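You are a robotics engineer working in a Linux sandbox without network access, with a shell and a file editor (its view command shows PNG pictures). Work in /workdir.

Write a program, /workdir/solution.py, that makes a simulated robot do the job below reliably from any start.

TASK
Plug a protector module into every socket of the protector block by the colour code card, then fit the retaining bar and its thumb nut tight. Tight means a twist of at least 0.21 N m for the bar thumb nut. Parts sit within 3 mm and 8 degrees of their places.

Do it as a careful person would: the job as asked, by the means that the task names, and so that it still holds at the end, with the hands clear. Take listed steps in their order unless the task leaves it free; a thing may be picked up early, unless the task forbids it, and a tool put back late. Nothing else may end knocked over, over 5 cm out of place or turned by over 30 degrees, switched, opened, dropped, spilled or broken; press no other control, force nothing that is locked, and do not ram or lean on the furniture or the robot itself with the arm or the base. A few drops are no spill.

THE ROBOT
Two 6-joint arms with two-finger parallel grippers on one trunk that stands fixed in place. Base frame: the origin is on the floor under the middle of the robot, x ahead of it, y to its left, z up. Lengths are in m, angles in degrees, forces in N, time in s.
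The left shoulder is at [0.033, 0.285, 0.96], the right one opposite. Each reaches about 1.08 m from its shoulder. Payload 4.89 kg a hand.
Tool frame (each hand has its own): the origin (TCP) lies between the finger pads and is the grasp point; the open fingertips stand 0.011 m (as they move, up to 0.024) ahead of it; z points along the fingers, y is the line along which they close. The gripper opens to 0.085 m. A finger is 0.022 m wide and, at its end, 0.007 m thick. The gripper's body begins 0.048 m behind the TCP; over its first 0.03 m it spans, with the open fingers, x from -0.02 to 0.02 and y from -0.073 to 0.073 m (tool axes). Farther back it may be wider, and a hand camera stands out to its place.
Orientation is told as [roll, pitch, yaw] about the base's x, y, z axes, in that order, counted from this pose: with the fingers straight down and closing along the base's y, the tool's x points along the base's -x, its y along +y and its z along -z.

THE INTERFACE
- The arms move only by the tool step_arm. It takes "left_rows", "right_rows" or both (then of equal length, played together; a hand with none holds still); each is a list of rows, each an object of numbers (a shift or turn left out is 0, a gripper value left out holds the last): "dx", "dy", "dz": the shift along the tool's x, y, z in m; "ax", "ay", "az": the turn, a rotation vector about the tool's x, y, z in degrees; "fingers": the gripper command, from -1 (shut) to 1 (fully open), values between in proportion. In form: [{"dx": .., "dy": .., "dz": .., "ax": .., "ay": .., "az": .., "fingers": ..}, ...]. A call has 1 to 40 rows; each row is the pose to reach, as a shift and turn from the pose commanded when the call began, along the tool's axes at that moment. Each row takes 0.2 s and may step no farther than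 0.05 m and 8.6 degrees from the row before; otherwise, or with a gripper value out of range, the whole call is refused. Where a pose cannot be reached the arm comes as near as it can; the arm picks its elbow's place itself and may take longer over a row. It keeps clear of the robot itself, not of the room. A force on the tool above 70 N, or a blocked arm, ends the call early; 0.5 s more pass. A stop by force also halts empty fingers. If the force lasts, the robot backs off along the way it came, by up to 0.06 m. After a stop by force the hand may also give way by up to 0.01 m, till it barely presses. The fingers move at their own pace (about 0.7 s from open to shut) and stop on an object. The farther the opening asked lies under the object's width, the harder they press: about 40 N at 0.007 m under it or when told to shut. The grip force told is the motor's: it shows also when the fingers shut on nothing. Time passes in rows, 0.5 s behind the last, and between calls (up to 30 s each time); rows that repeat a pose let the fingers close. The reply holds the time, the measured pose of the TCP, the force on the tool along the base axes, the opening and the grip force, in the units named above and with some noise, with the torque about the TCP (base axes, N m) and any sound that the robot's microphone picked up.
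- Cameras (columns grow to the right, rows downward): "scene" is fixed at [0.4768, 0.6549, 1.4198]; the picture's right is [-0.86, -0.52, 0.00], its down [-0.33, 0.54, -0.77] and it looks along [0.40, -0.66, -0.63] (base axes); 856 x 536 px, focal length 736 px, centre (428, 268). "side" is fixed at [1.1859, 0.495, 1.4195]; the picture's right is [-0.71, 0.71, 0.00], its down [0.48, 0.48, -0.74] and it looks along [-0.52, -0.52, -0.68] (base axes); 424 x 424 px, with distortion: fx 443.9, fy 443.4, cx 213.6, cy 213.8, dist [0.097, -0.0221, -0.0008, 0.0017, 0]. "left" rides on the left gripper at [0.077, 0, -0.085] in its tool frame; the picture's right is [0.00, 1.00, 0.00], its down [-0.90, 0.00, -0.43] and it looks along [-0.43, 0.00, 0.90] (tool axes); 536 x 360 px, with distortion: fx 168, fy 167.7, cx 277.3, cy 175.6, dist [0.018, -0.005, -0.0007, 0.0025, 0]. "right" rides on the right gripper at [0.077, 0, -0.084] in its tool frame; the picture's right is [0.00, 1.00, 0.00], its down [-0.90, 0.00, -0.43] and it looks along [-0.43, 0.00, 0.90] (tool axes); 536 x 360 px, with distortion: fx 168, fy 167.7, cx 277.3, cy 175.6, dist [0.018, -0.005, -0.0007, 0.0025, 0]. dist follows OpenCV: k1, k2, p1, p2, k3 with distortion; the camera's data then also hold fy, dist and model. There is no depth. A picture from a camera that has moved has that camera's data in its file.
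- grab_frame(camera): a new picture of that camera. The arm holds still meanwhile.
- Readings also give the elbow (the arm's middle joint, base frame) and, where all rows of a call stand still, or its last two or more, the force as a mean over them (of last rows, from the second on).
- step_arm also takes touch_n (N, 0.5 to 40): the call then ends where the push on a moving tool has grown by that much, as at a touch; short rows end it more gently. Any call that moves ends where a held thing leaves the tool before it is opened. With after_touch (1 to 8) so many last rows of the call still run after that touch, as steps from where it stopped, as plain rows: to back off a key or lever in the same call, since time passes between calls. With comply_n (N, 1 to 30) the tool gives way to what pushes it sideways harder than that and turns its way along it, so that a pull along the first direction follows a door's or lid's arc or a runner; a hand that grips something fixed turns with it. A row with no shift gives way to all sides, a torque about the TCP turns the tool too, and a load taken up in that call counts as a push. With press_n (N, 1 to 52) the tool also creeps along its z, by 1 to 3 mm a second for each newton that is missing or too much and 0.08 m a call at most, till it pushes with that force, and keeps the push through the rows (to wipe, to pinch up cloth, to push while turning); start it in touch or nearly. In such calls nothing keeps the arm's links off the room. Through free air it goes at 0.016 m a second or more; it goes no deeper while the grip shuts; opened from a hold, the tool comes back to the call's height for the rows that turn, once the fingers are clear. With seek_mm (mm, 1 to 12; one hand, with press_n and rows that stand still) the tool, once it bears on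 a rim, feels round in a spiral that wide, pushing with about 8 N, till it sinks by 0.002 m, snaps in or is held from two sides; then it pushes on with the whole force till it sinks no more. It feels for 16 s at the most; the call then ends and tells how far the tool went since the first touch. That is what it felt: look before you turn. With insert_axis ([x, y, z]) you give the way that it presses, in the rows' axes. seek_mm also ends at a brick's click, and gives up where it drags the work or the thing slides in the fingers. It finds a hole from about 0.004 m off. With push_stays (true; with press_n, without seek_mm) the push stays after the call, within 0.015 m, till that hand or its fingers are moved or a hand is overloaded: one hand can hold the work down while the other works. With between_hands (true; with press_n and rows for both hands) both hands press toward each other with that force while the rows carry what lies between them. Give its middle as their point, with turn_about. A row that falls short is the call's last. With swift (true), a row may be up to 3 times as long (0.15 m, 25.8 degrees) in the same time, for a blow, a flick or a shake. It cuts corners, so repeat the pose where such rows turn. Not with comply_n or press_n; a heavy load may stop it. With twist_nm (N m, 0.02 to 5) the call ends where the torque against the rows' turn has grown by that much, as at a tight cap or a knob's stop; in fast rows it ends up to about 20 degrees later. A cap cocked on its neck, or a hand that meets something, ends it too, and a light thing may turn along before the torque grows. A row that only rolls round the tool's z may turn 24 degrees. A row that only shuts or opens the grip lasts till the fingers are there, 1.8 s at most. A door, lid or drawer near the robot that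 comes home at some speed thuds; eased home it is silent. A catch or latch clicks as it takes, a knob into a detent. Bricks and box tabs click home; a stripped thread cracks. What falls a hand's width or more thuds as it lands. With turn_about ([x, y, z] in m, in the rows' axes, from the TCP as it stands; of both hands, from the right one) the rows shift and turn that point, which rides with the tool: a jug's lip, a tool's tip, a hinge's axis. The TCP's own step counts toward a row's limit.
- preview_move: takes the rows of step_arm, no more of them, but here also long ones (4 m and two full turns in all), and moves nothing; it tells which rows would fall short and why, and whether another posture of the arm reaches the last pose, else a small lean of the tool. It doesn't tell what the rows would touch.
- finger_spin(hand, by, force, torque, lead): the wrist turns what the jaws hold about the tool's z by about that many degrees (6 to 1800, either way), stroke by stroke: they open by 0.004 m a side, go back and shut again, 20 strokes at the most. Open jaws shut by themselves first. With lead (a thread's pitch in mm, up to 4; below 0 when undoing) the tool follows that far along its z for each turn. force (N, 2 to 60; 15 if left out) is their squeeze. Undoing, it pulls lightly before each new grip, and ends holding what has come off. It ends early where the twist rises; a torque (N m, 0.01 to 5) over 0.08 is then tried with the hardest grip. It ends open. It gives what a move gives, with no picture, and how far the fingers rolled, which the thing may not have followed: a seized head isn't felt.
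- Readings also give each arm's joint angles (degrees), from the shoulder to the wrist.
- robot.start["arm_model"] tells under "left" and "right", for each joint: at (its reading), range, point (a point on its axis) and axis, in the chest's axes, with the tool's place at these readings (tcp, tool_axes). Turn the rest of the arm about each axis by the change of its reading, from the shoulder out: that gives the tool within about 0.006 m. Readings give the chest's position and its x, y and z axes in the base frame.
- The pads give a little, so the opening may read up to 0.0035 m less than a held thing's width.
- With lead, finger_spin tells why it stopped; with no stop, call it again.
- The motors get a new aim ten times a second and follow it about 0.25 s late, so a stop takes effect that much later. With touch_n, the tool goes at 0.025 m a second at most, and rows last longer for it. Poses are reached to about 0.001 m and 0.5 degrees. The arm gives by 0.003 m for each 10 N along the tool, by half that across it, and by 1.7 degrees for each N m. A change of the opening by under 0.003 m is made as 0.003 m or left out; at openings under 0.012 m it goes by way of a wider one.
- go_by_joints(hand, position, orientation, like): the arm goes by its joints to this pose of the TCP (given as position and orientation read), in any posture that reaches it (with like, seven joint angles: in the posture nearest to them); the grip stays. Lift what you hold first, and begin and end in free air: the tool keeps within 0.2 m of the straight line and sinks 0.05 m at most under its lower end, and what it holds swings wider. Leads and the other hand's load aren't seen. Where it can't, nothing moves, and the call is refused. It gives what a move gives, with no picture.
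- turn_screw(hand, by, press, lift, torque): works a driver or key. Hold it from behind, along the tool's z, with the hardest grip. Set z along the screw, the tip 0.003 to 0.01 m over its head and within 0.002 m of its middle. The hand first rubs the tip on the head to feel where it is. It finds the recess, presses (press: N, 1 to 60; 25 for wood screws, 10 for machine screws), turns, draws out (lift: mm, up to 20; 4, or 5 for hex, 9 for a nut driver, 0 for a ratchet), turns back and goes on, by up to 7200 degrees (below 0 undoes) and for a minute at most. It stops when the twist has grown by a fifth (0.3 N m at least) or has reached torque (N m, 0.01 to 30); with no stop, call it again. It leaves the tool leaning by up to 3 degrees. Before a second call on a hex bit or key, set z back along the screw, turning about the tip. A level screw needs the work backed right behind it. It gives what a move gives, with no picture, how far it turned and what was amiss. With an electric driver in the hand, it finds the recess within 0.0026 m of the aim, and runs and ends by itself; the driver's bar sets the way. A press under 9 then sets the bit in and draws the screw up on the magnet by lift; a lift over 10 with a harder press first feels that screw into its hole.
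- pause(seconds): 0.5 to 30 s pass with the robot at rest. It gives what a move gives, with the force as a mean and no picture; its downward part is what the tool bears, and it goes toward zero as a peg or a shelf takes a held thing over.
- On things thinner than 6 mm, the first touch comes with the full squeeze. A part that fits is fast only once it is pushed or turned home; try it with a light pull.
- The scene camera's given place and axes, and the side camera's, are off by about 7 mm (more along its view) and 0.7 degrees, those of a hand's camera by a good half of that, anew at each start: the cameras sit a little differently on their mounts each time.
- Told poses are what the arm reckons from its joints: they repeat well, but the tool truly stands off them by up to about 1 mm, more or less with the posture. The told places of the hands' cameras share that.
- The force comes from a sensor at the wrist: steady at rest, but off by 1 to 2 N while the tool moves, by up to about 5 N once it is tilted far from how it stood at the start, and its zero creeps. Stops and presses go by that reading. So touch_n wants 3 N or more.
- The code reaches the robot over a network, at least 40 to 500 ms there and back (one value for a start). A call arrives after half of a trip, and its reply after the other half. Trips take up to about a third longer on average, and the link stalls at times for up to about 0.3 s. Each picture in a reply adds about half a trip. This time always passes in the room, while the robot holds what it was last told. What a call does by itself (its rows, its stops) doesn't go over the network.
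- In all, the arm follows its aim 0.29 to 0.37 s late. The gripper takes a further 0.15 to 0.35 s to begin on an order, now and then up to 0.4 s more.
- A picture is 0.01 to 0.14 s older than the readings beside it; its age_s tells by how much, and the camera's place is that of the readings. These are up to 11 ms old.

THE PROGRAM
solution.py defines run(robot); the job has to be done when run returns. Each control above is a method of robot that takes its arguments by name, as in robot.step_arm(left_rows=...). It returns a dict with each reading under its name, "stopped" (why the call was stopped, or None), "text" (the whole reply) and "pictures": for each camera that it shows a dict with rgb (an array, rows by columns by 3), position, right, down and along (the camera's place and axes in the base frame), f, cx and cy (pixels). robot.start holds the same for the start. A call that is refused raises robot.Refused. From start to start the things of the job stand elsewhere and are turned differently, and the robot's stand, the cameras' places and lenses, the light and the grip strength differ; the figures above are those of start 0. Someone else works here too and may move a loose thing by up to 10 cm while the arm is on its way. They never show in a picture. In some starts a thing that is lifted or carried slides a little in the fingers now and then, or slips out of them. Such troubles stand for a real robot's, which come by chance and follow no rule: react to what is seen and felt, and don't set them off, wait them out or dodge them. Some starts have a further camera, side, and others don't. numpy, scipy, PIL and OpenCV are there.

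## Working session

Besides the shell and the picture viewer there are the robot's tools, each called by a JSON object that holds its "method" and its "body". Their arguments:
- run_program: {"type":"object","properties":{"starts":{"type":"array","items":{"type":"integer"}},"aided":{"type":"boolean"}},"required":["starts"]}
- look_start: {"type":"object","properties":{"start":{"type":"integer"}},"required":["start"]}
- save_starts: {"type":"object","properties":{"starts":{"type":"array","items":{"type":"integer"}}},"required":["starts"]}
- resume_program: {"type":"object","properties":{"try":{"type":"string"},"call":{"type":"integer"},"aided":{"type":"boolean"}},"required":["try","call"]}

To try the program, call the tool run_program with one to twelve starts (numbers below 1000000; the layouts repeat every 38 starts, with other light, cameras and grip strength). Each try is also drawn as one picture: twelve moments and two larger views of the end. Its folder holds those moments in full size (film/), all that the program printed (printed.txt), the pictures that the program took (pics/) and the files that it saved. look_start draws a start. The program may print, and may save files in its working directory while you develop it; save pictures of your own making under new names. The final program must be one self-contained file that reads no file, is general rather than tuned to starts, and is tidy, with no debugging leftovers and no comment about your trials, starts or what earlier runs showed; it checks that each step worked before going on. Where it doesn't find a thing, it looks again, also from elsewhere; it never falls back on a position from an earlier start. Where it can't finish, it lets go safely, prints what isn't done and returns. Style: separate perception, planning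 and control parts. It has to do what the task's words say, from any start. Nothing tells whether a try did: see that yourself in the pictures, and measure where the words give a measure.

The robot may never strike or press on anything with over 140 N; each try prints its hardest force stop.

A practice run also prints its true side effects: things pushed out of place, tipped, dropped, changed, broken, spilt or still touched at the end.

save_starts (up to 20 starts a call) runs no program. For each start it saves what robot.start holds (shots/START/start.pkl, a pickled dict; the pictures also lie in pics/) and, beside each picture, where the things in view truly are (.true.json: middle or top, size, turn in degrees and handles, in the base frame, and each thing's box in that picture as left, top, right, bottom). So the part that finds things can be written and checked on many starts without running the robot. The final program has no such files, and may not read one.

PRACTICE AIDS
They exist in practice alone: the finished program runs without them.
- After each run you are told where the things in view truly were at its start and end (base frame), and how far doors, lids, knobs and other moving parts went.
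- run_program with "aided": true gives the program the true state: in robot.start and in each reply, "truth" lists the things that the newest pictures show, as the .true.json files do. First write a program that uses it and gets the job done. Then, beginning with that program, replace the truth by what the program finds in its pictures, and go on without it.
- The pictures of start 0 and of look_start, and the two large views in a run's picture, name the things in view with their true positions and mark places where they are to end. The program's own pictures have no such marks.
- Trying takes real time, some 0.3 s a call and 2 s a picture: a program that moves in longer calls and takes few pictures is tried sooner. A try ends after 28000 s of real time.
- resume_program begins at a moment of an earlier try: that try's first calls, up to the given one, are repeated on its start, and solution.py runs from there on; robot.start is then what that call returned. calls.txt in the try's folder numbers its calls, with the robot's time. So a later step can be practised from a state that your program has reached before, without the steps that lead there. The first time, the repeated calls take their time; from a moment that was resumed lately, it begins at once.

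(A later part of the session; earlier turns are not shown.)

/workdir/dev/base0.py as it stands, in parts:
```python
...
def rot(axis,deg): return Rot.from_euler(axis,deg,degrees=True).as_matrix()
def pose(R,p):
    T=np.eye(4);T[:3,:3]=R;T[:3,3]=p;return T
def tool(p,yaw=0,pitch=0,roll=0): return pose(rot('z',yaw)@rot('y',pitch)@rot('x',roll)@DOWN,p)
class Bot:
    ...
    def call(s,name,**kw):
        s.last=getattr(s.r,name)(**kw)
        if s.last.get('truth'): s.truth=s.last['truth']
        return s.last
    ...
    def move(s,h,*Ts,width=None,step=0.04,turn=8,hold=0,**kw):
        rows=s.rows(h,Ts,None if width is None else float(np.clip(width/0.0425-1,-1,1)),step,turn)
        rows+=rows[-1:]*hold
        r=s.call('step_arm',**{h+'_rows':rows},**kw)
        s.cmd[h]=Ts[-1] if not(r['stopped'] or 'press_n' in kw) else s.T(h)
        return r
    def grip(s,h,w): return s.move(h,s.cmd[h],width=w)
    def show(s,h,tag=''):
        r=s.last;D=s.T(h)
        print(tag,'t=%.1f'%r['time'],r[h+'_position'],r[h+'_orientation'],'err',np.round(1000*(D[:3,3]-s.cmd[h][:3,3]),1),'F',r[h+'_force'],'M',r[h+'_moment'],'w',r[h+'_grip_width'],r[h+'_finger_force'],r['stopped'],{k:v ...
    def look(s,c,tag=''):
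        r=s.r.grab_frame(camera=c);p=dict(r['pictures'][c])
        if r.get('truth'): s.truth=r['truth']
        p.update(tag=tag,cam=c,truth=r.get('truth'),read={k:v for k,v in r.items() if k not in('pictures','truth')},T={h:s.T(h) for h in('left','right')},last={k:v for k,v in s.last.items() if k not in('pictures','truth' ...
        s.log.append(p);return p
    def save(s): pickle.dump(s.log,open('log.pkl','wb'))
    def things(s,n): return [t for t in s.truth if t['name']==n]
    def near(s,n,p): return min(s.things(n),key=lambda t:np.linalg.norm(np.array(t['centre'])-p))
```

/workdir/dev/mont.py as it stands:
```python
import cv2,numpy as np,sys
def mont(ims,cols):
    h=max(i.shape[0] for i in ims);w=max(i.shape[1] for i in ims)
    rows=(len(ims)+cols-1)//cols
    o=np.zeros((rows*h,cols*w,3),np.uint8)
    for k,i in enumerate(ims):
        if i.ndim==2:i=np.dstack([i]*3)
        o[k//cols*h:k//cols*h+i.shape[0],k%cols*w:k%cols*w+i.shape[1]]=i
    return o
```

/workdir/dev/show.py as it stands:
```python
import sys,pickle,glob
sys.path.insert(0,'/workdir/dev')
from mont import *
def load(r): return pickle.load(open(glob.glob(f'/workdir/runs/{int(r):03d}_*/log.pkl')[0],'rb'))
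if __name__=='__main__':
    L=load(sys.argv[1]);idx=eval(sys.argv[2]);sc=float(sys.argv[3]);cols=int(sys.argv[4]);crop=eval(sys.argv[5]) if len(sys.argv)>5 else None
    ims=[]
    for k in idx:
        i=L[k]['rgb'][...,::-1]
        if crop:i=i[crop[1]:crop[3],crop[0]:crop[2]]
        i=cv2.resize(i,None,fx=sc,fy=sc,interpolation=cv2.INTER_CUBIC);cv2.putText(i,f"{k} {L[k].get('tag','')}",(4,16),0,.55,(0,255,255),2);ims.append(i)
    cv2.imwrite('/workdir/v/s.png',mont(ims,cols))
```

```bash
cd /workdir; python3 - <<'E'
s=open('dev/base0.py').read()
s=s.replace("r[h+'_finger_force'],r['stopped'],","r[h+'_finger_force'],(r['stopped'] or '').replace('the force on the tool changed by as much as was asked','TOUCH').split('; the commanded')[0],").replace("'chest','left joints'","'chest','stopped in','left joints'").replace("'err',np.round(1000*(D[:3,3]-s.cmd[h][:3,3]),1),","")
open('dev/base0.py','w').write(s)
E
cat > dev/e3.py <<'E'
def run(robot):
    import sys
    sys.stdout=open('out.txt','w',buffering=1)
    b=Bot(robot);t0=time.time();print(time.ctime())
    B=np.array(b.things('protector block')[0]['centre'])
    try: (expA if B[1]<0.06 else expB if B[1]<0.2 else expC)(b,B)
    finally: b.save();print('real',time.time()-t0)
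def tr(b,n,p=(0,0,0)):
    m=b.near(n,np.array(p));print('    ',n,m['centre'],m['yaw'],m['tilt'],m['foot_top_z']);return m
def expA(b,B):
    h='right';b.move('left',tool([0.7,0.3,0.9],-90,-40))
    m=tr(b,'retaining bar');a=np.radians(m['yaw']);g=np.array(m['centre'][:2])+0.111*np.array([np.cos(a),np.sin(a)]);y=m['yaw']+180
    b.move(h,tool([*g,0.85],y),width=0.04);b.look(h,'bar')
    b.move(h,tool([*g,0.770],y),step=0.02);b.grip(h,0);b.show(h,'grip');b.look(h,'bargrip')
    b.move(h,tool([*g,0.85],y),step=0.015);b.call('pause',seconds=1);b.show(h,'up');tr(b,'retaining bar');b.look(h,'barheld')
    b.call('pause',seconds=4);tr(b,'retaining bar')
    g=B[:2]+[0,-0.111]
    b.move(h,tool([*g,0.85],90),tool([*g,0.83],90),step=0.02);tr(b,'retaining bar');b.look(h,'above');b.look('left','above')
    b.move(h,tool([*g,0.795],90),touch_n=5,step=0.003);b.show(h,'set');tr(b,'retaining bar')
    b.grip(h,0.04);b.move(h,tool([*g,0.88],90));tr(b,'retaining bar');b.look(h,'laid');b.look('left','laid')
    m=tr(b,'bar thumb nut');g=m['centre'][:2]
    b.move(h,tool([*g,0.85],90),width=0.045);b.move(h,tool([*g,0.780],90),step=0.02);b.look(h,'nut');b.grip(h,0);b.show(h,'nut')
    b.move(h,tool([*g,0.87],90),tool([*B[:2],0.87],90),tool([*B[:2],0.846],90));tr(b,'bar thumb nut');b.look(h,'nutabove');b.look('left','nutabove')
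    b.move(h,tool([*B[:2],0.82],90),touch_n=4,step=0.002);b.show(h,'set');tr(b,'bar thumb nut')
    b.grip(h,0.04);tr(b,'bar thumb nut');b.call('pause',seconds=1);tr(b,'bar thumb nut')
    for k in range(4):
        r=b.call('finger_spin',hand=h,by=360 if k==0 else 1200,lead=1.0,torque=0.3);b.show(h,'spin');print(r['stopped']);tr(b,'bar thumb nut')
        if r['stopped']:break
    b.cmd[h]=b.T(h);b.look('left','tight');b.grip(h,0)
    for k in range(4):
        b.move(h,b.cmd[h]@pose(rot('z',2),[0,0,0]),hold=3,twist_nm=0.3);b.show(h,'tw');tr(b,'bar thumb nut')
        if abs(b.last[h+'_moment'][2])>0.4:break
    b.grip(h,0.04);b.move(h,b.cmd[h]@pose(np.eye(3),[0,0,-0.08]))
def expB(b,B):
    h='right'
    b.move(h,tool([0.762,-0.058,0.82],90),width=0.004);b.move(h,tool([0.762,-0.058,0.78],90),touch_n=3,step=0.003);b.show(h,'holder top');b.move(h,tool([0.762,-0.058,0.83],90))
    for gap in (0.008,0.011,0.014,0.017):
        x=0.721-gap-0.002
        b.move(h,tool([x,-0.058,0.80],90),tool([x,-0.058,0.79],90));b.move(h,tool([x,-0.058,0.76],90),touch_n=3,step=0.003);b.show(h,gap);b.move(h,tool([x,-0.058,0.80],90))
    b.move(h,tool([0.695,-0.058,0.80],90),tool([0.695,-0.058,0.772],90));b.move(h,tool([0.715,-0.058,0.772],90),touch_n=10,step=0.003);b.show(h,'push holder');b.move(h,tool([0.695,-0.058,0.772],90),tool([0.695,-0.058,0.86],90));tr(b,'protector module',[0.783,-0.037,0.77])
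    m=tr(b,'protector module',[0.868,-0.146,0.75]);a=np.radians(m['yaw']-90);u=np.array([np.cos(a),np.sin(a)]);g=m['centre'][:2]+0.0045*u;y=m['yaw']
    b.move(h,tool([*g,0.86],y),tool([*g,0.79],y),width=0.026);b.look(h,'pinch')
    b.move(h,tool([*g,0.77],y),touch_n=3,step=0.002);b.show(h,'pinch');tr(b,'protector module',[*g,0.75]);z=b.T(h)[2,3]+0.0005
    b.move(h,tool([*g,z],y));b.grip(h,0.016);b.show(h,'grip');b.move(h,tool([*g,0.85],y));tr(b,'protector module',[*g,0.83])
    g=[0.752,-0.058];b.move(h,tool([*g,0.85],0),tool([*g,0.805],0));tr(b,'protector module',[*g,0.78]);b.move(h,tool([*g,0.79],0),touch_n=3,step=0.002);b.show(h,'laid');b.grip(h,0.028);b.move(h,tool([*g,0.85],0));tr(b,'protector module',[*g,0.77]);b.look(h,'laid')
    m=tr(b,'protector module',[0.857,0.0,0.75]);a=np.radians(m['yaw']+90);u=np.array([np.cos(a),np.sin(a)]);g=m['centre'][:2]+0.0075*u;y=m['yaw']+270
    b.move(h,tool([*g,0.85],y),tool([*g,0.79],y),width=0.028);b.move(h,tool([*g,0.768],y),touch_n=4,step=0.003);b.show(h,'edge');b.grip(h,0);b.show(h,'grip');b.move(h,tool([*g,0.90],y));b.look(h,'edge held')
    P=tool([0.75,-0.02,0.92],-90,45)
    b.move(h,tool([0.75,-0.05,0.92],0),P);b.show(h,'present');tr(b,'protector module',P[:3,3])
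    G=lambda d:P@pose(np.array([[0,-1,0],[0,0,-1],[1,0,0.]]).T,[-0.013-0.0255-d,0,0.020])
    print(G(0))
    if G(0)[0,0]>0: G0=G;G=lambda d:G0(d)@pose(rot('z',180),[0,0,0])
    b.move('left',G(0.1),G(0.03),width=0.02);b.show('left');b.look('left','meet');b.look(h,'meet')
    b.move('left',G(0),touch_n=4,step=0.004);b.show('left');b.grip('left',0);b.show('left','take');b.look('scene');b.look('side');b.grip(h,0.035);b.move(h,P@pose(np.eye(3),[0,0,-0.04]));tr(b,'protector module',P[:3,3]);b.look(h,'given');b.look('left','taken')
def expC(b,B):
    h='left'
    m=tr(b,'retaining bar');a=np.radians(m['yaw']);g=np.array(m['centre'])-0.111*np.array([np.cos(a),np.sin(a),0]);y=m['yaw']
    def G(g,y,up):
        T=tool(g+[0,0,up],y,-25,17);return T@pose(np.eye(3),[0,0,-0.021])
    b.move('right',tool([0.8,-0.1,0.95],40,-30))
    b.move(h,tool([0.85,0.1,0.95],y,-25,17),G(g,y,0.08),width=0.04);b.show(h);print(b.last['left_joint angles']);b.look(h,'bar')
    b.move(h,G(g,y,0.02));b.move(h,G(g,y,0),touch_n=4,step=0.004);b.show(h);b.grip(h,0);b.show(h,'grip');tr(b,'retaining bar');b.look('right');b.look('scene')
    b.move(h,G(g,y,0.08),step=0.015);b.call('pause',seconds=1);b.show(h,'up');tr(b,'retaining bar');b.look(h,'barheld')
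    b.call('pause',seconds=5);tr(b,'retaining bar');b.move(h,G(g,y,0),step=0.015);b.grip(h,0.04);b.move(h,G(g,y,0.08));tr(b,'retaining bar')
E
cat dev/base0.py dev/e3.py > solution.py
```

```text
(no output)
```

{"method": "run_program", "body": {"starts": [1,0,19], "aided": true}}

```text
start 1: the program ran to its end; ended at 207 s after 39 calls; force stops 0; side effects: none; picture: runs/006_start1/film.png
truly, at the start (base frame, m): protector block middle [0.783, 0.055, 0.77], turned -90.0 degrees; retaining bar middle [0.919, -0.203, 0.753], turned -87.0 degrees; protector module middle [0.721, -0.102, 0.748], turned -67.0 degrees; protector module middle [0.783, -0.263, 0.768], turned -90.0 degrees; protector module middle [0.683, -0.162, 0.748], turned 145.0 degrees; protector module middle [0.783, -0.179, 0.768], turned -90.0 degrees; protector module middle [0.825, -0.221, 0.768], turned -90.0 degrees; protector module middle [0.741, -0.221, 0.768], turned -90.0 degrees; protector module middle [0.783, -0.221, 0.768], turned -90.0 degrees; protector module middle [0.685, -0.279, 0.748], turned 10.0 degrees; protector module middle [0.862, -0.269, 0.748], turned -175.0 degrees; protector module middle [0.825, -0.137, 0.768], turned -90.0 degrees; protector module middle [0.783, -0.137, 0.768], turned -90.0 degrees; protector module middle [0.865, -0.169, 0.748], turned 167.0 degrees; bar thumb nut middle [0.839, -0.348, 0.752], turned -124.0 degrees; module holder middle [0.783, -0.2, 0.75], turned -90.0 degrees
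truly, at the end (base frame, m): protector block middle [0.783, 0.055, 0.77], turned -90.0 degrees; retaining bar middle [0.782, 0.055, 0.788], turned -90.0 degrees; protector module middle [0.721, -0.102, 0.748], turned -67.0 degrees; protector module middle [0.783, -0.263, 0.768], turned -90.0 degrees; protector module middle [0.683, -0.162, 0.748], turned 145.0 degrees; protector module middle [0.783, -0.179, 0.768], turned -90.0 degrees; protector module middle [0.825, -0.221, 0.768], turned -90.0 degrees; protector module middle [0.741, -0.221, 0.768], turned -90.0 degrees; protector module middle [0.783, -0.221, 0.768], turned -90.0 degrees; protector module middle [0.685, -0.279, 0.748], turned 10.0 degrees; protector module middle [0.862, -0.269, 0.748], turned -175.0 degrees; protector module middle [0.825, -0.137, 0.768], turned -90.0 degrees; protector module middle [0.783, -0.137, 0.768], turned -90.0 degrees; protector module middle [0.865, -0.169, 0.748], turned 167.0 degrees; bar thumb nut middle [0.783, 0.055, 0.804], turned -150.0 degrees; colour code card middle [0.906, 0.065, 0.79], turned -90.0 degrees

start 0: the program ran to its end; ended at 81 s after 46 calls; force stops 0; side effects: none; picture: runs/006_start0/film.png
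truly, at the start (base frame, m): protector block middle [0.783, 0.155, 0.77], turned -90.0 degrees; retaining bar middle [0.917, -0.089, 0.753], turned -90.0 degrees; protector module middle [0.699, -0.012, 0.748], turned 179.0 degrees; protector module middle [0.783, -0.163, 0.768], turned -90.0 degrees; protector module middle [0.704, -0.111, 0.748], turned -9.0 degrees; protector module middle [0.783, -0.079, 0.768], turned -90.0 degrees; protector module middle [0.825, -0.121, 0.768], turned -90.0 degrees; protector module middle [0.741, -0.121, 0.768], turned -90.0 degrees; protector module middle [0.783, -0.121, 0.768], turned -90.0 degrees; protector module middle [0.741, -0.163, 0.768], turned -90.0 degrees; protector module middle [0.868, -0.146, 0.748], turned -17.0 degrees; protector module middle [0.857, 0.0, 0.748], turned -148.0 degrees; protector module middle [0.783, -0.037, 0.768], turned -90.0 degrees; protector module middle [0.825, -0.079, 0.768], turned -90.0 degrees; bar thumb nut middle [0.806, -0.239, 0.752], turned 76.0 degrees; module holder middle [0.783, -0.1, 0.75], turned -90.0 degrees
truly, at the end (base frame, m): protector block middle [0.783, 0.155, 0.77], turned -90.0 degrees; retaining bar middle [0.917, -0.089, 0.753], turned -90.0 degrees; protector module middle [0.699, -0.012, 0.748], turned 179.0 degrees; protector module middle [0.787, -0.164, 0.768], turned -94.0 degrees; protector module middle [0.704, -0.111, 0.748], turned -9.0 degrees; protector module middle [0.792, -0.081, 0.768], turned -93.0 degrees; protector module middle [0.832, -0.125, 0.768], turned -94.0 degrees; protector module middle [0.748, -0.12, 0.768], turned -94.0 degrees; protector module middle [0.79, -0.122, 0.768], turned -94.0 degrees; protector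 module middle [0.746, -0.161, 0.768], turned -94.0 degrees; protector module middle [0.753, -0.053, 0.768], turned 0.0 degrees; protector module middle [0.857, 0.0, 0.748], turned -148.0 degrees; protector module middle [0.795, -0.039, 0.768], turned -93.0 degrees; protector module middle [0.834, -0.083, 0.768], turned -93.0 degrees; bar thumb nut middle [0.806, -0.239, 0.752], turned 76.0 degrees; module holder middle [0.791, -0.101, 0.75], turned -93.0 degrees

start 19: the program ran to its end; ended at 24 s after 15 calls; force stops 1, the hardest at 71 N; side effects: none; picture: runs/006_start19/film.png
truly, at the start (base frame, m): protector block middle [0.883, 0.255, 0.77], turned -90.0 degrees; retaining bar middle [1.005, -0.001, 0.753], turned -86.0 degrees; protector module middle [0.846, 0.078, 0.768], turned -97.0 degrees; protector module middle [0.872, -0.052, 0.768], turned -97.0 degrees; protector module middle [0.841, 0.037, 0.768], turned -97.0 degrees; protector module middle [0.883, 0.031, 0.768], turned -97.0 degrees; protector module middle [0.973, -0.019, 0.748], turned 0.0 degrees; protector module middle [0.836, -0.005, 0.768], turned -97.0 degrees; protector module middle [0.878, -0.01, 0.768], turned -97.0 degrees; protector module middle [0.847, -0.097, 0.748], turned 88.0 degrees; protector module middle [0.952, -0.061, 0.748], turned -14.0 degrees; protector module middle [0.93, 0.068, 0.768], turned -97.0 degrees; protector module middle [0.888, 0.073, 0.768], turned -97.0 degrees; protector module middle [0.925, 0.026, 0.768], turned -97.0 degrees; bar thumb nut middle [0.934, -0.133, 0.752], turned 48.0 degrees; module holder middle [0.88, 0.011, 0.75], turned -97.0 degrees
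truly, at the end (base frame, m): protector block middle [0.883, 0.255, 0.77], turned -90.0 degrees; retaining bar middle [1.005, -0.001, 0.753], turned -86.0 degrees; protector module middle [0.846, 0.078, 0.768], turned -97.0 degrees; protector module middle [0.872, -0.052, 0.768], turned -97.0 degrees; protector module middle [0.841, 0.037, 0.768], turned -97.0 degrees; protector module middle [0.883, 0.031, 0.768], turned -97.0 degrees; protector module middle [0.973, -0.019, 0.748], turned 0.0 degrees; protector module middle [0.836, -0.005, 0.768], turned -97.0 degrees; protector module middle [0.878, -0.01, 0.768], turned -97.0 degrees; protector module middle [0.847, -0.097, 0.748], turned 88.0 degrees; protector module middle [0.952, -0.061, 0.748], turned -14.0 degrees; protector module middle [0.93, 0.068, 0.768], turned -97.0 degrees; protector module middle [0.888, 0.073, 0.768], turned -97.0 degrees; protector module middle [0.925, 0.026, 0.768], turned -97.0 degrees; bar thumb nut middle [0.934, -0.133, 0.752], turned 48.0 degrees; cable offcut middle [1.086, 0.089, 0.747], turned -105.0 degrees
```

```bash
cd /workdir; for d in $(ls -d runs/* | tail -3); do echo $d; cat $d/out.txt; done
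```

```text
runs/006_start0
Thu Dec 24 00:29:02 2026
holder top t=6.9 [0.762, -0.0579, 0.7842] [0.0, 0.0, 89.9] F [-0.6, 0.3, -0.6] M [-0.06, -0.09, 0.02] w 0.004 0.1 stopped in row 14 (right hand): TOUCH {}
0.008 t=11.6 [0.7115, -0.058, 0.7785] [-0.1, 0.1, 89.9] F [-1.3, 0.2, 0.0] M [-0.03, -0.17, 0.02] w 0.0044 0.1 stopped in row 6 (right hand): TOUCH {}
0.011 t=16.3 [0.7073, -0.0581, 0.775] [0.0, 0.1, 89.9] F [-0.2, 0.7, 0.0] M [-0.09, -0.03, 0.01] w 0.0044 0.0 stopped in row 8 (right hand): TOUCH {}
0.014 t=21.7 [0.7055, -0.0583, 0.7642] [0.0, 0.0, 90.4] F [-0.3, 0.4, 0.5] M [-0.04, -0.02, 0.0] w 0.0044 0.5 stopped in row 11 (right hand): TOUCH {}
0.017 t=27.1 [0.7013, -0.0575, 0.7642] [0.3, -0.4, 89.9] F [0.1, -0.3, 1.6] M [0.04, 0.03, 0.01] w 0.0044 0.0 stopped in row 11 (right hand): TOUCH {}
push holder t=31.7 [0.7152, -0.0579, 0.7724] [0.0, 0.0, 89.9] F [-1.0, -0.1, -0.1] M [0.02, -0.12, 0.0] w 0.004 0.1  {}
     protector module [0.794, -0.04, 0.768] -93.0 0 [0.745, 0.792]
     protector module [0.868, -0.146, 0.748] -17.0 90 [0.74, 0.756]
pinch t=40.7 [0.8667, -0.1504, 0.7753] [-0.1, -0.3, -17.1] F [-1.2, 0.0, 0.5] M [-0.03, -0.13, 0.01] w 0.0264 0.2 stopped in row 11 (right hand): TOUCH {}
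     protector module [0.868, -0.146, 0.748] -16.0 92 [0.739, 0.757]
grip t=43.3 [0.8668, -0.1502, 0.7758] [-0.1, 0.4, -17.1] F [-0.6, 1.2, -0.2] M [-0.18, -0.09, 0.01] w 0.02 19.2  {}
     protector module [0.868, -0.146, 0.822] -17.0 91 [0.813, 0.83]
     protector module [0.752, -0.053, 0.778] 0.0 91 [0.769, 0.786]
laid t=48.8 [0.7522, -0.0578, 0.7958] [0.1, -0.1, -0.1] F [-0.6, 0.6, 0.4] M [-0.09, -0.07, 0.01] w 0.02 18.8 stopped in row 7 (right hand): TOUCH {}
     protector module [0.752, -0.053, 0.768] 0.0 90 [0.76, 0.776]
     protector module [0.857, 0.0, 0.748] -148.0 90 [0.74, 0.756]
edge t=58.6 [0.8607, -0.006, 0.7834] [0.5, -0.2, 122.3] F [-0.1, -0.1, 0.9] M [-0.01, 0.04, 0.0] w 0.0284 0.0 stopped in row 5 (right hand): TOUCH {}
grip t=60.1 [0.8607, -0.006, 0.7833] [0.4, -0.2, 122.3] F [-0.2, -0.2, -0.3] M [0.03, -0.03, 0.01] w 0.0 30.0  {}
present t=68.6 [0.7488, -0.0202, 0.9197] [0.6, 45.0, -89.6] F [-1.6, -3.5, -0.7] M [0.39, -0.15, -0.13] w 0.0 30.1  {}
     protector module [0.753, -0.053, 0.768] 0.0 90 [0.76, 0.776]
[[-1.00000000e+00  1.57009246e-16 -1.57009246e-16  7.50000000e-01]
 [-2.22044605e-16 -7.07106781e-01  7.07106781e-01 -3.30814755e-02]
 [ 0.00000000e+00  7.07106781e-01  7.07106781e-01  8.78634253e-01]
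 [ 0.00000000e+00  0.00000000e+00  0.00000000e+00  1.00000000e+00]]
 t=71.0 [0.6165, 0.0735, 0.9643] [54.1, -0.2, 0.0] F [-0.1, 1.1, -1.6] M [0.05, -0.08, -0.07] w 0.0204 0.1  {'left hand out of reach, approached as far as the arm can': 'row 7 (row 7: the arm would meet the other arm; short by 0.006 m and 2.0 degrees)'}
 t=74.4 [0.6166, 0.0978, 0.947] [54.0, -0.2, 0.0] F [0.0, 0.8, -1.5] M [0.09, -0.1, -0.07] w 0.0204 0.1  {}
take t=76.0 [0.6166, 0.0978, 0.9471] [54.0, -0.2, 0.0] F [-0.1, 0.7, -1.7] M [0.1, -0.11, -0.08] w 0.0 29.6  {}
     protector module [0.753, -0.053, 0.768] 0.0 90 [0.76, 0.776]
real 125.04707169532776
runs/006_start1
Thu Dec 24 00:29:02 2026
     retaining bar [0.919, -0.203, 0.753] -87.0 0 [0.75, 0.756]
grip t=9.4 [0.9243, -0.3134, 0.7703] [0.2, -0.1, 93.0] F [0.4, -0.3, 0.0] M [0.04, 0.09, -0.01] w 0.0286 30.6  {}
up t=13.1 [0.9244, -0.3134, 0.8499] [0.2, 0.1, 93.0] F [0.1, -0.2, -1.7] M [-0.08, 0.02, -0.02] w 0.0286 31.1  {}
     retaining bar [0.919, -0.203, 0.832] -87.0 0 [0.829, 0.836]
     retaining bar [0.919, -0.203, 0.832] -87.0 0 [0.828, 0.836]
     retaining bar [0.782, 0.055, 0.812] -90.0 0 [0.808, 0.815]
set t=25.2 [0.7827, -0.056, 0.8054] [0.1, -0.1, 90.3] F [-0.1, -0.2, 0.6] M [0.07, 0.06, 0.04] w 0.0286 30.4 stopped in row 11 (right hand): TOUCH {}
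     retaining bar [0.782, 0.055, 0.788] -90.0 0 [0.785, 0.791]
     retaining bar [0.782, 0.055, 0.788] -90.0 0 [0.785, 0.791]
     bar thumb nut [0.839, -0.348, 0.752] -124.0 0 [0.74, 0.765]
nut t=34.1 [0.8371, -0.3482, 0.7811] [0.0, 0.2, 89.9] F [0.0, 0.2, 0.6] M [-0.02, 0.06, -0.01] w 0.0279 30.6  {}
     bar thumb nut [0.782, 0.055, 0.818] -125.0 1 [0.805, 0.831]
set t=40.3 [0.7837, 0.0553, 0.8382] [-0.1, 0.1, 89.9] F [0.6, 0.1, 0.6] M [0.0, 0.03, 0.0] w 0.0279 30.8 stopped in row 6 (right hand): TOUCH {}
     bar thumb nut [0.783, 0.055, 0.81] -125.0 0 [0.797, 0.822]
     bar thumb nut [0.783, 0.055, 0.81] -125.0 0 [0.797, 0.822]
     bar thumb nut [0.783, 0.055, 0.81] -125.0 0 [0.797, 0.822]
spin t=63.3 [0.7834, 0.0547, 0.837] [-0.1, 0.2, -90.4] F [-0.3, -0.4, 0.5] M [0.05, -0.01, -0.03] w 0.0422 0.0  {'fingers rolled': 360.0, 'strokes': 3}
None
     bar thumb nut [0.783, 0.055, 0.809] -126.0 0 [0.796, 0.821]
spin t=126.2 [0.7834, 0.0552, 0.8357] [0.8, -0.1, -129.9] F [0.5, 0.0, 0.1] M [0.0, 0.1, 0.0] w 0.0422 0.1  {'fingers rolled': 940.0, 'strokes': 6}
None
     bar thumb nut [0.783, 0.055, 0.806] 15.0 0 [0.794, 0.819]
spin t=198.0 [0.7833, 0.0551, 0.8327] [0.3, -0.4, -73.0] F [-0.5, -0.2, -0.5] M [0.05, -0.05, -0.01] w 0.0425 0.0 the twist at the wrist rose to the torque asked for {'fingers rolled': 853.0, 'strokes': 7}
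the twist at the wrist rose to the torque asked for
     bar thumb nut [0.783, 0.055, 0.804] -148.0 0 [0.791, 0.816]
tw t=201.4 [0.7833, 0.0551, 0.8327] [0.3, -0.4, -74.2] F [0.4, -0.8, 1.0] M [0.13, 0.1, -0.14] w 0.0272 30.7 stopped in row 3 (right hand): the torque grew by the amount asked {}
     bar thumb nut [0.783, 0.055, 0.804] -148.0 0 [0.791, 0.816]
tw t=202.5 [0.7833, 0.0551, 0.8327] [0.3, -0.4, -75.0] F [-0.3, -0.1, 0.6] M [0.05, 0.01, -0.14] w 0.0272 31.3 stopped in row 3 (right hand): the torque grew by the amount asked {}
     bar thumb nut [0.783, 0.055, 0.804] -149.0 0 [0.791, 0.816]
tw t=203.6 [0.7833, 0.0551, 0.8327] [0.2, -0.4, -75.6] F [-0.4, -1.1, 0.2] M [0.17, -0.03, -0.16] w 0.0272 30.7 stopped in row 3 (right hand): the torque grew by the amount asked {}
     bar thumb nut [0.783, 0.055, 0.804] -149.0 0 [0.791, 0.816]
tw t=204.7 [0.7833, 0.0551, 0.8327] [0.2, -0.4, -76.4] F [-0.7, -0.2, 0.0] M [0.06, -0.04, -0.12] w 0.0272 30.6 stopped in row 3 (right hand): the torque grew by the amount asked {}
     bar thumb nut [0.783, 0.055, 0.804] -150.0 0 [0.791, 0.816]
real 263.5493576526642
runs/006_start19
Thu Dec 24 00:29:00 2026
     retaining bar [1.005, -0.001, 0.753] -86.0 0 [0.75, 0.756]
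 t=6.0 [0.9896, 0.1171, 0.8512] [16.8, -25.0, -86.1] F [1.3, -0.6, 3.4] M [0.21, 0.33, -0.13] w 0.0396 0.0  {}
[5.0, 68.3, 0.0, 35.5, 125.7, 69.2, -73.2]
 t=8.4 [0.994, 0.1176, 0.8104] [20.6, -23.8, -87.7] F [1.9, 0.3, 7.6] M [0.26, 0.35, -0.17] w 0.0399 1.2 stopped in row 3 (left hand): TOUCH {}
grip t=9.9 [0.9956, 0.1181, 0.8186] [20.5, -23.7, -87.8] F [5.2, -0.2, 18.0] M [0.47, 0.35, -0.24] w 0.0 28.7  {}
     retaining bar [1.005, -0.001, 0.753] -86.0 0 [0.75, 0.756]
up t=13.2 [0.9906, 0.1178, 0.8492] [16.2, -25.6, -85.6] F [1.4, -0.5, 1.8] M [0.14, 0.28, -0.16] w 0.0 28.9  {}
     retaining bar [1.005, -0.001, 0.753] -86.0 0 [0.75, 0.756]
     retaining bar [1.005, -0.001, 0.753] -86.0 0 [0.75, 0.756]
     retaining bar [1.005, -0.001, 0.753] -86.0 0 [0.75, 0.756]
real 31.554667472839355
```

```bash
cd /workdir/dev; sed -i 's|^def load(r):.*|def load(r): return pickle.load(open(sorted(glob.glob(f"/workdir/runs/*{r}/log.pkl")+glob.glob(f"/workdir/runs/*0{r}_*/log.pkl"))[-1],"rb"))|' show.py; python3 -c "
from show import *
A=load('006_start1');C=load('006_start19')
print([(k,p['cam'],p['tag']) for k,p in enumerate(A)])
z=lambda p,c,s:cv2.resize(p['rgb'][c[1]:c[3],c[0]:c[2],::-1],None,fx=s,fy=s,interpolation=cv2.INTER_CUBIC)
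ims=[z(A[k],(0,0,536,360),1) for k in(2,3,7)]+[z(A[k],(150,30,418,210),2) for k in(4,9,10)]+[z(A[8],(150,130,418,310),2),z(C[1],(0,0,536,360),1),z(C[2],(0,0,856,536),.625)]
cv2.imwrite('../v/s.png',mont(ims,3))"
```

```text
[(0, 'right', 'bar'), (1, 'right', 'bargrip'), (2, 'right', 'barheld'), (3, 'right', 'above'), (4, 'left', 'above'), (5, 'right', 'laid'), (6, 'left', 'laid'), (7, 'right', 'nut'), (8, 'right', 'nutabove'), (9, 'left', 'nutabove'), (10, 'left', 'tight')]
```

View /workdir/v/s.png

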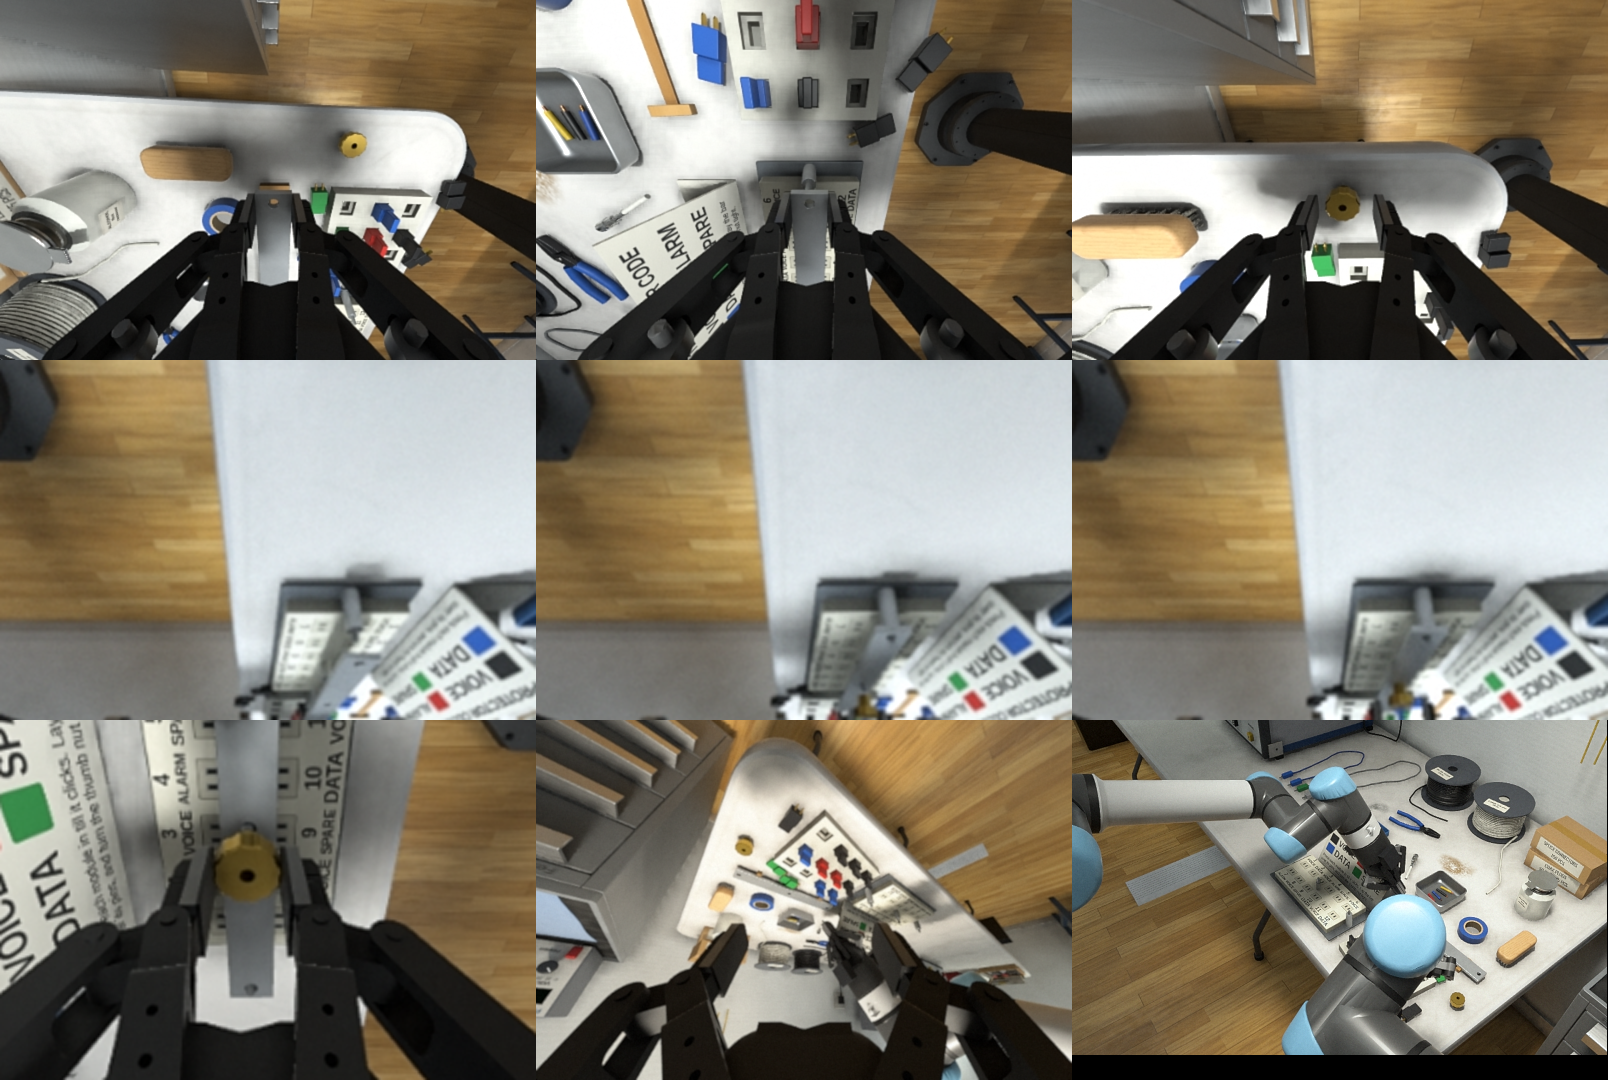

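```bash
cd /workdir/dev; python3 -c "
from show import *
from scipy.spatial.transform import Rotation as Rot
np.set_printoptions(suppress=True,precision=2)
for r in ('004_start0','006_start1'):
  L=load(r);R0={}
  for p in L:
    if p['cam'] not in('left','right'):continue
    T=p['T'][p['cam']];C=np.eye(4);C[:3]=np.stack([p['right'],p['down'],p['along'],p['position']],1)
    M=np.linalg.inv(T)@C;a=np.radians(25.45);N=np.array([[0,1,0],[-np.cos(a),0,-np.sin(a)],[-np.sin(a),0,np.cos(a)]]).T
    print(p['cam'],p['tag'],M[:3,3]*1000,Rot.from_matrix(M[:3,:3]@N.T).as_rotvec(degrees=True),'world',T[:3,:3]@(M[:3,3]-[0.0768,0,-0.0845])*1000,p['f'],p['cx'])
"
```

```text
left 0 [ 77.05  -0.95 -84.27] [-0.03 -0.16  0.02] world [-0.25 -0.95 -0.23] 168.0 277.3
left 1 [ 76.65  -1.   -84.53] [-0.12  0.01  0.01] world [ 0.15 -1.    0.03] 168.0 277.3
left 2 [ 77.85   0.18 -84.57] [-0.11 -0.14  0.1 ] world [-0.17 -1.05  0.07] 168.0 277.3
left 3 [ 75.54  -0.51 -84.41] [ 0.03 -0.03 -0.15] world [-0.52 -1.26 -0.1 ] 168.0 277.3
left 4 [ 76.92  -0.89 -84.62] [-0.1   0.01  0.1 ] world [-0.16 -0.89  0.04] 168.0 277.3
left 5 [ 76.91  -1.   -85.03] [-0.12  0.02  0.02] world [-0.11 -1.13  0.06] 168.0 277.3
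right 6 [ 76.95  -0.85 -84.36] [-0.14 -0.04 -0.02] world [-0.15 -0.85 -0.13] 168.0 277.3
right 7 [ 76.8  -0.9 -84.4] [-0.06 -0.02  0.01] world [ 0.  -0.9 -0.1] 168.0 277.3
right 8 [ 77.65  -0.48 -84.73] [-0.06 -0.12  0.11] world [ 0.48 -0.85  0.23] 168.0 277.3
right 9 [ 76.95  -0.37 -85.03] [-0.1   0.06 -0.07] world [-0.15 -0.37  0.53] 168.0 277.3
right 10 [ 77.46   0.2  -84.71] [ 0.01 -0.07  0.13] world [-0.2  -0.66  0.2 ] 168.0 277.3
right 11 [ 76.94  -0.78 -84.45] [-0.1  -0.1  -0.11] world [-0.12 -0.78 -0.09] 168.0 277.3
right pre [ 77.6   -0.22 -84.6 ] [-0.04 -0.15 -0.01] world [ 0.22 -0.8   0.1 ] 168.0 277.3
right grip [ 77.5    0.38 -84.4 ] [ 0.   -0.15  0.02] world [-0.38 -0.7  -0.1 ] 168.0 277.3
right held [ 77.5   -0.12 -84.9 ] [-0.06 -0.16 -0.03] world [ 0.12 -0.7   0.4 ] 168.0 277.3
left side [ 76.88  -0.49 -83.66] [-0.   -0.09 -0.09] world [-0.5  -0.64 -0.55] 168.0 277.3
left front [ 76.2   -0.14 -84.07] [-0.04  0.08 -0.05] world [-0.15 -0.69  0.25] 168.0 277.3
right bar [ 76.95  -0.96 -83.54] [-0.01 -0.01  0.09] world [ 0.96 -0.1  -0.96] 168.0 277.3
right bargrip [ 76.71  -0.78 -84.54] [-0.05 -0.03 -0.02] world [0.78 0.13 0.03] 168.0 277.3
right barheld [ 76.6   -0.61 -84.47] [-0.04  0.   -0.01] world [ 0.59  0.23 -0.03] 168.0 277.3
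right above [ 76.76  -0.45 -84.44] [ 0.01 -0.02 -0.  ] world [ 0.45  0.05 -0.07] 168.0 277.3
left above [ 76.7    1.4  -84.46] [ 0.   -0.06 -0.07] world [ 1.4  -0.1   0.03] 168.0 277.3
right laid [ 76.7   -0.47 -84.97] [-0.06  0.   -0.02] world [0.47 0.09 0.47] 168.0 277.3
left laid [ 76.78   1.4  -84.52] [ 0.07 -0.06  0.01] world [ 1.4  -0.    0.03] 168.0 277.3
right nut [ 76.59  -0.63 -84.13] [-0.01 -0.06  0.05] world [ 0.63  0.2  -0.37] 168.0 277.3
right nutabove [ 76.95  -0.88 -84.26] [-0.04 -0.03  0.01] world [ 0.88 -0.15 -0.23] 168.0 277.3
left nutabove [ 76.4   1.7 -84.2] [ 0.07 -0.06  0.01] world [ 1.7  -0.5   0.03] 168.0 277.3
left tight [ 76.93   1.3  -84.65] [ 0.01 -0.06 -0.07] world [1.3  0.2  0.03] 168.0 277.3
```

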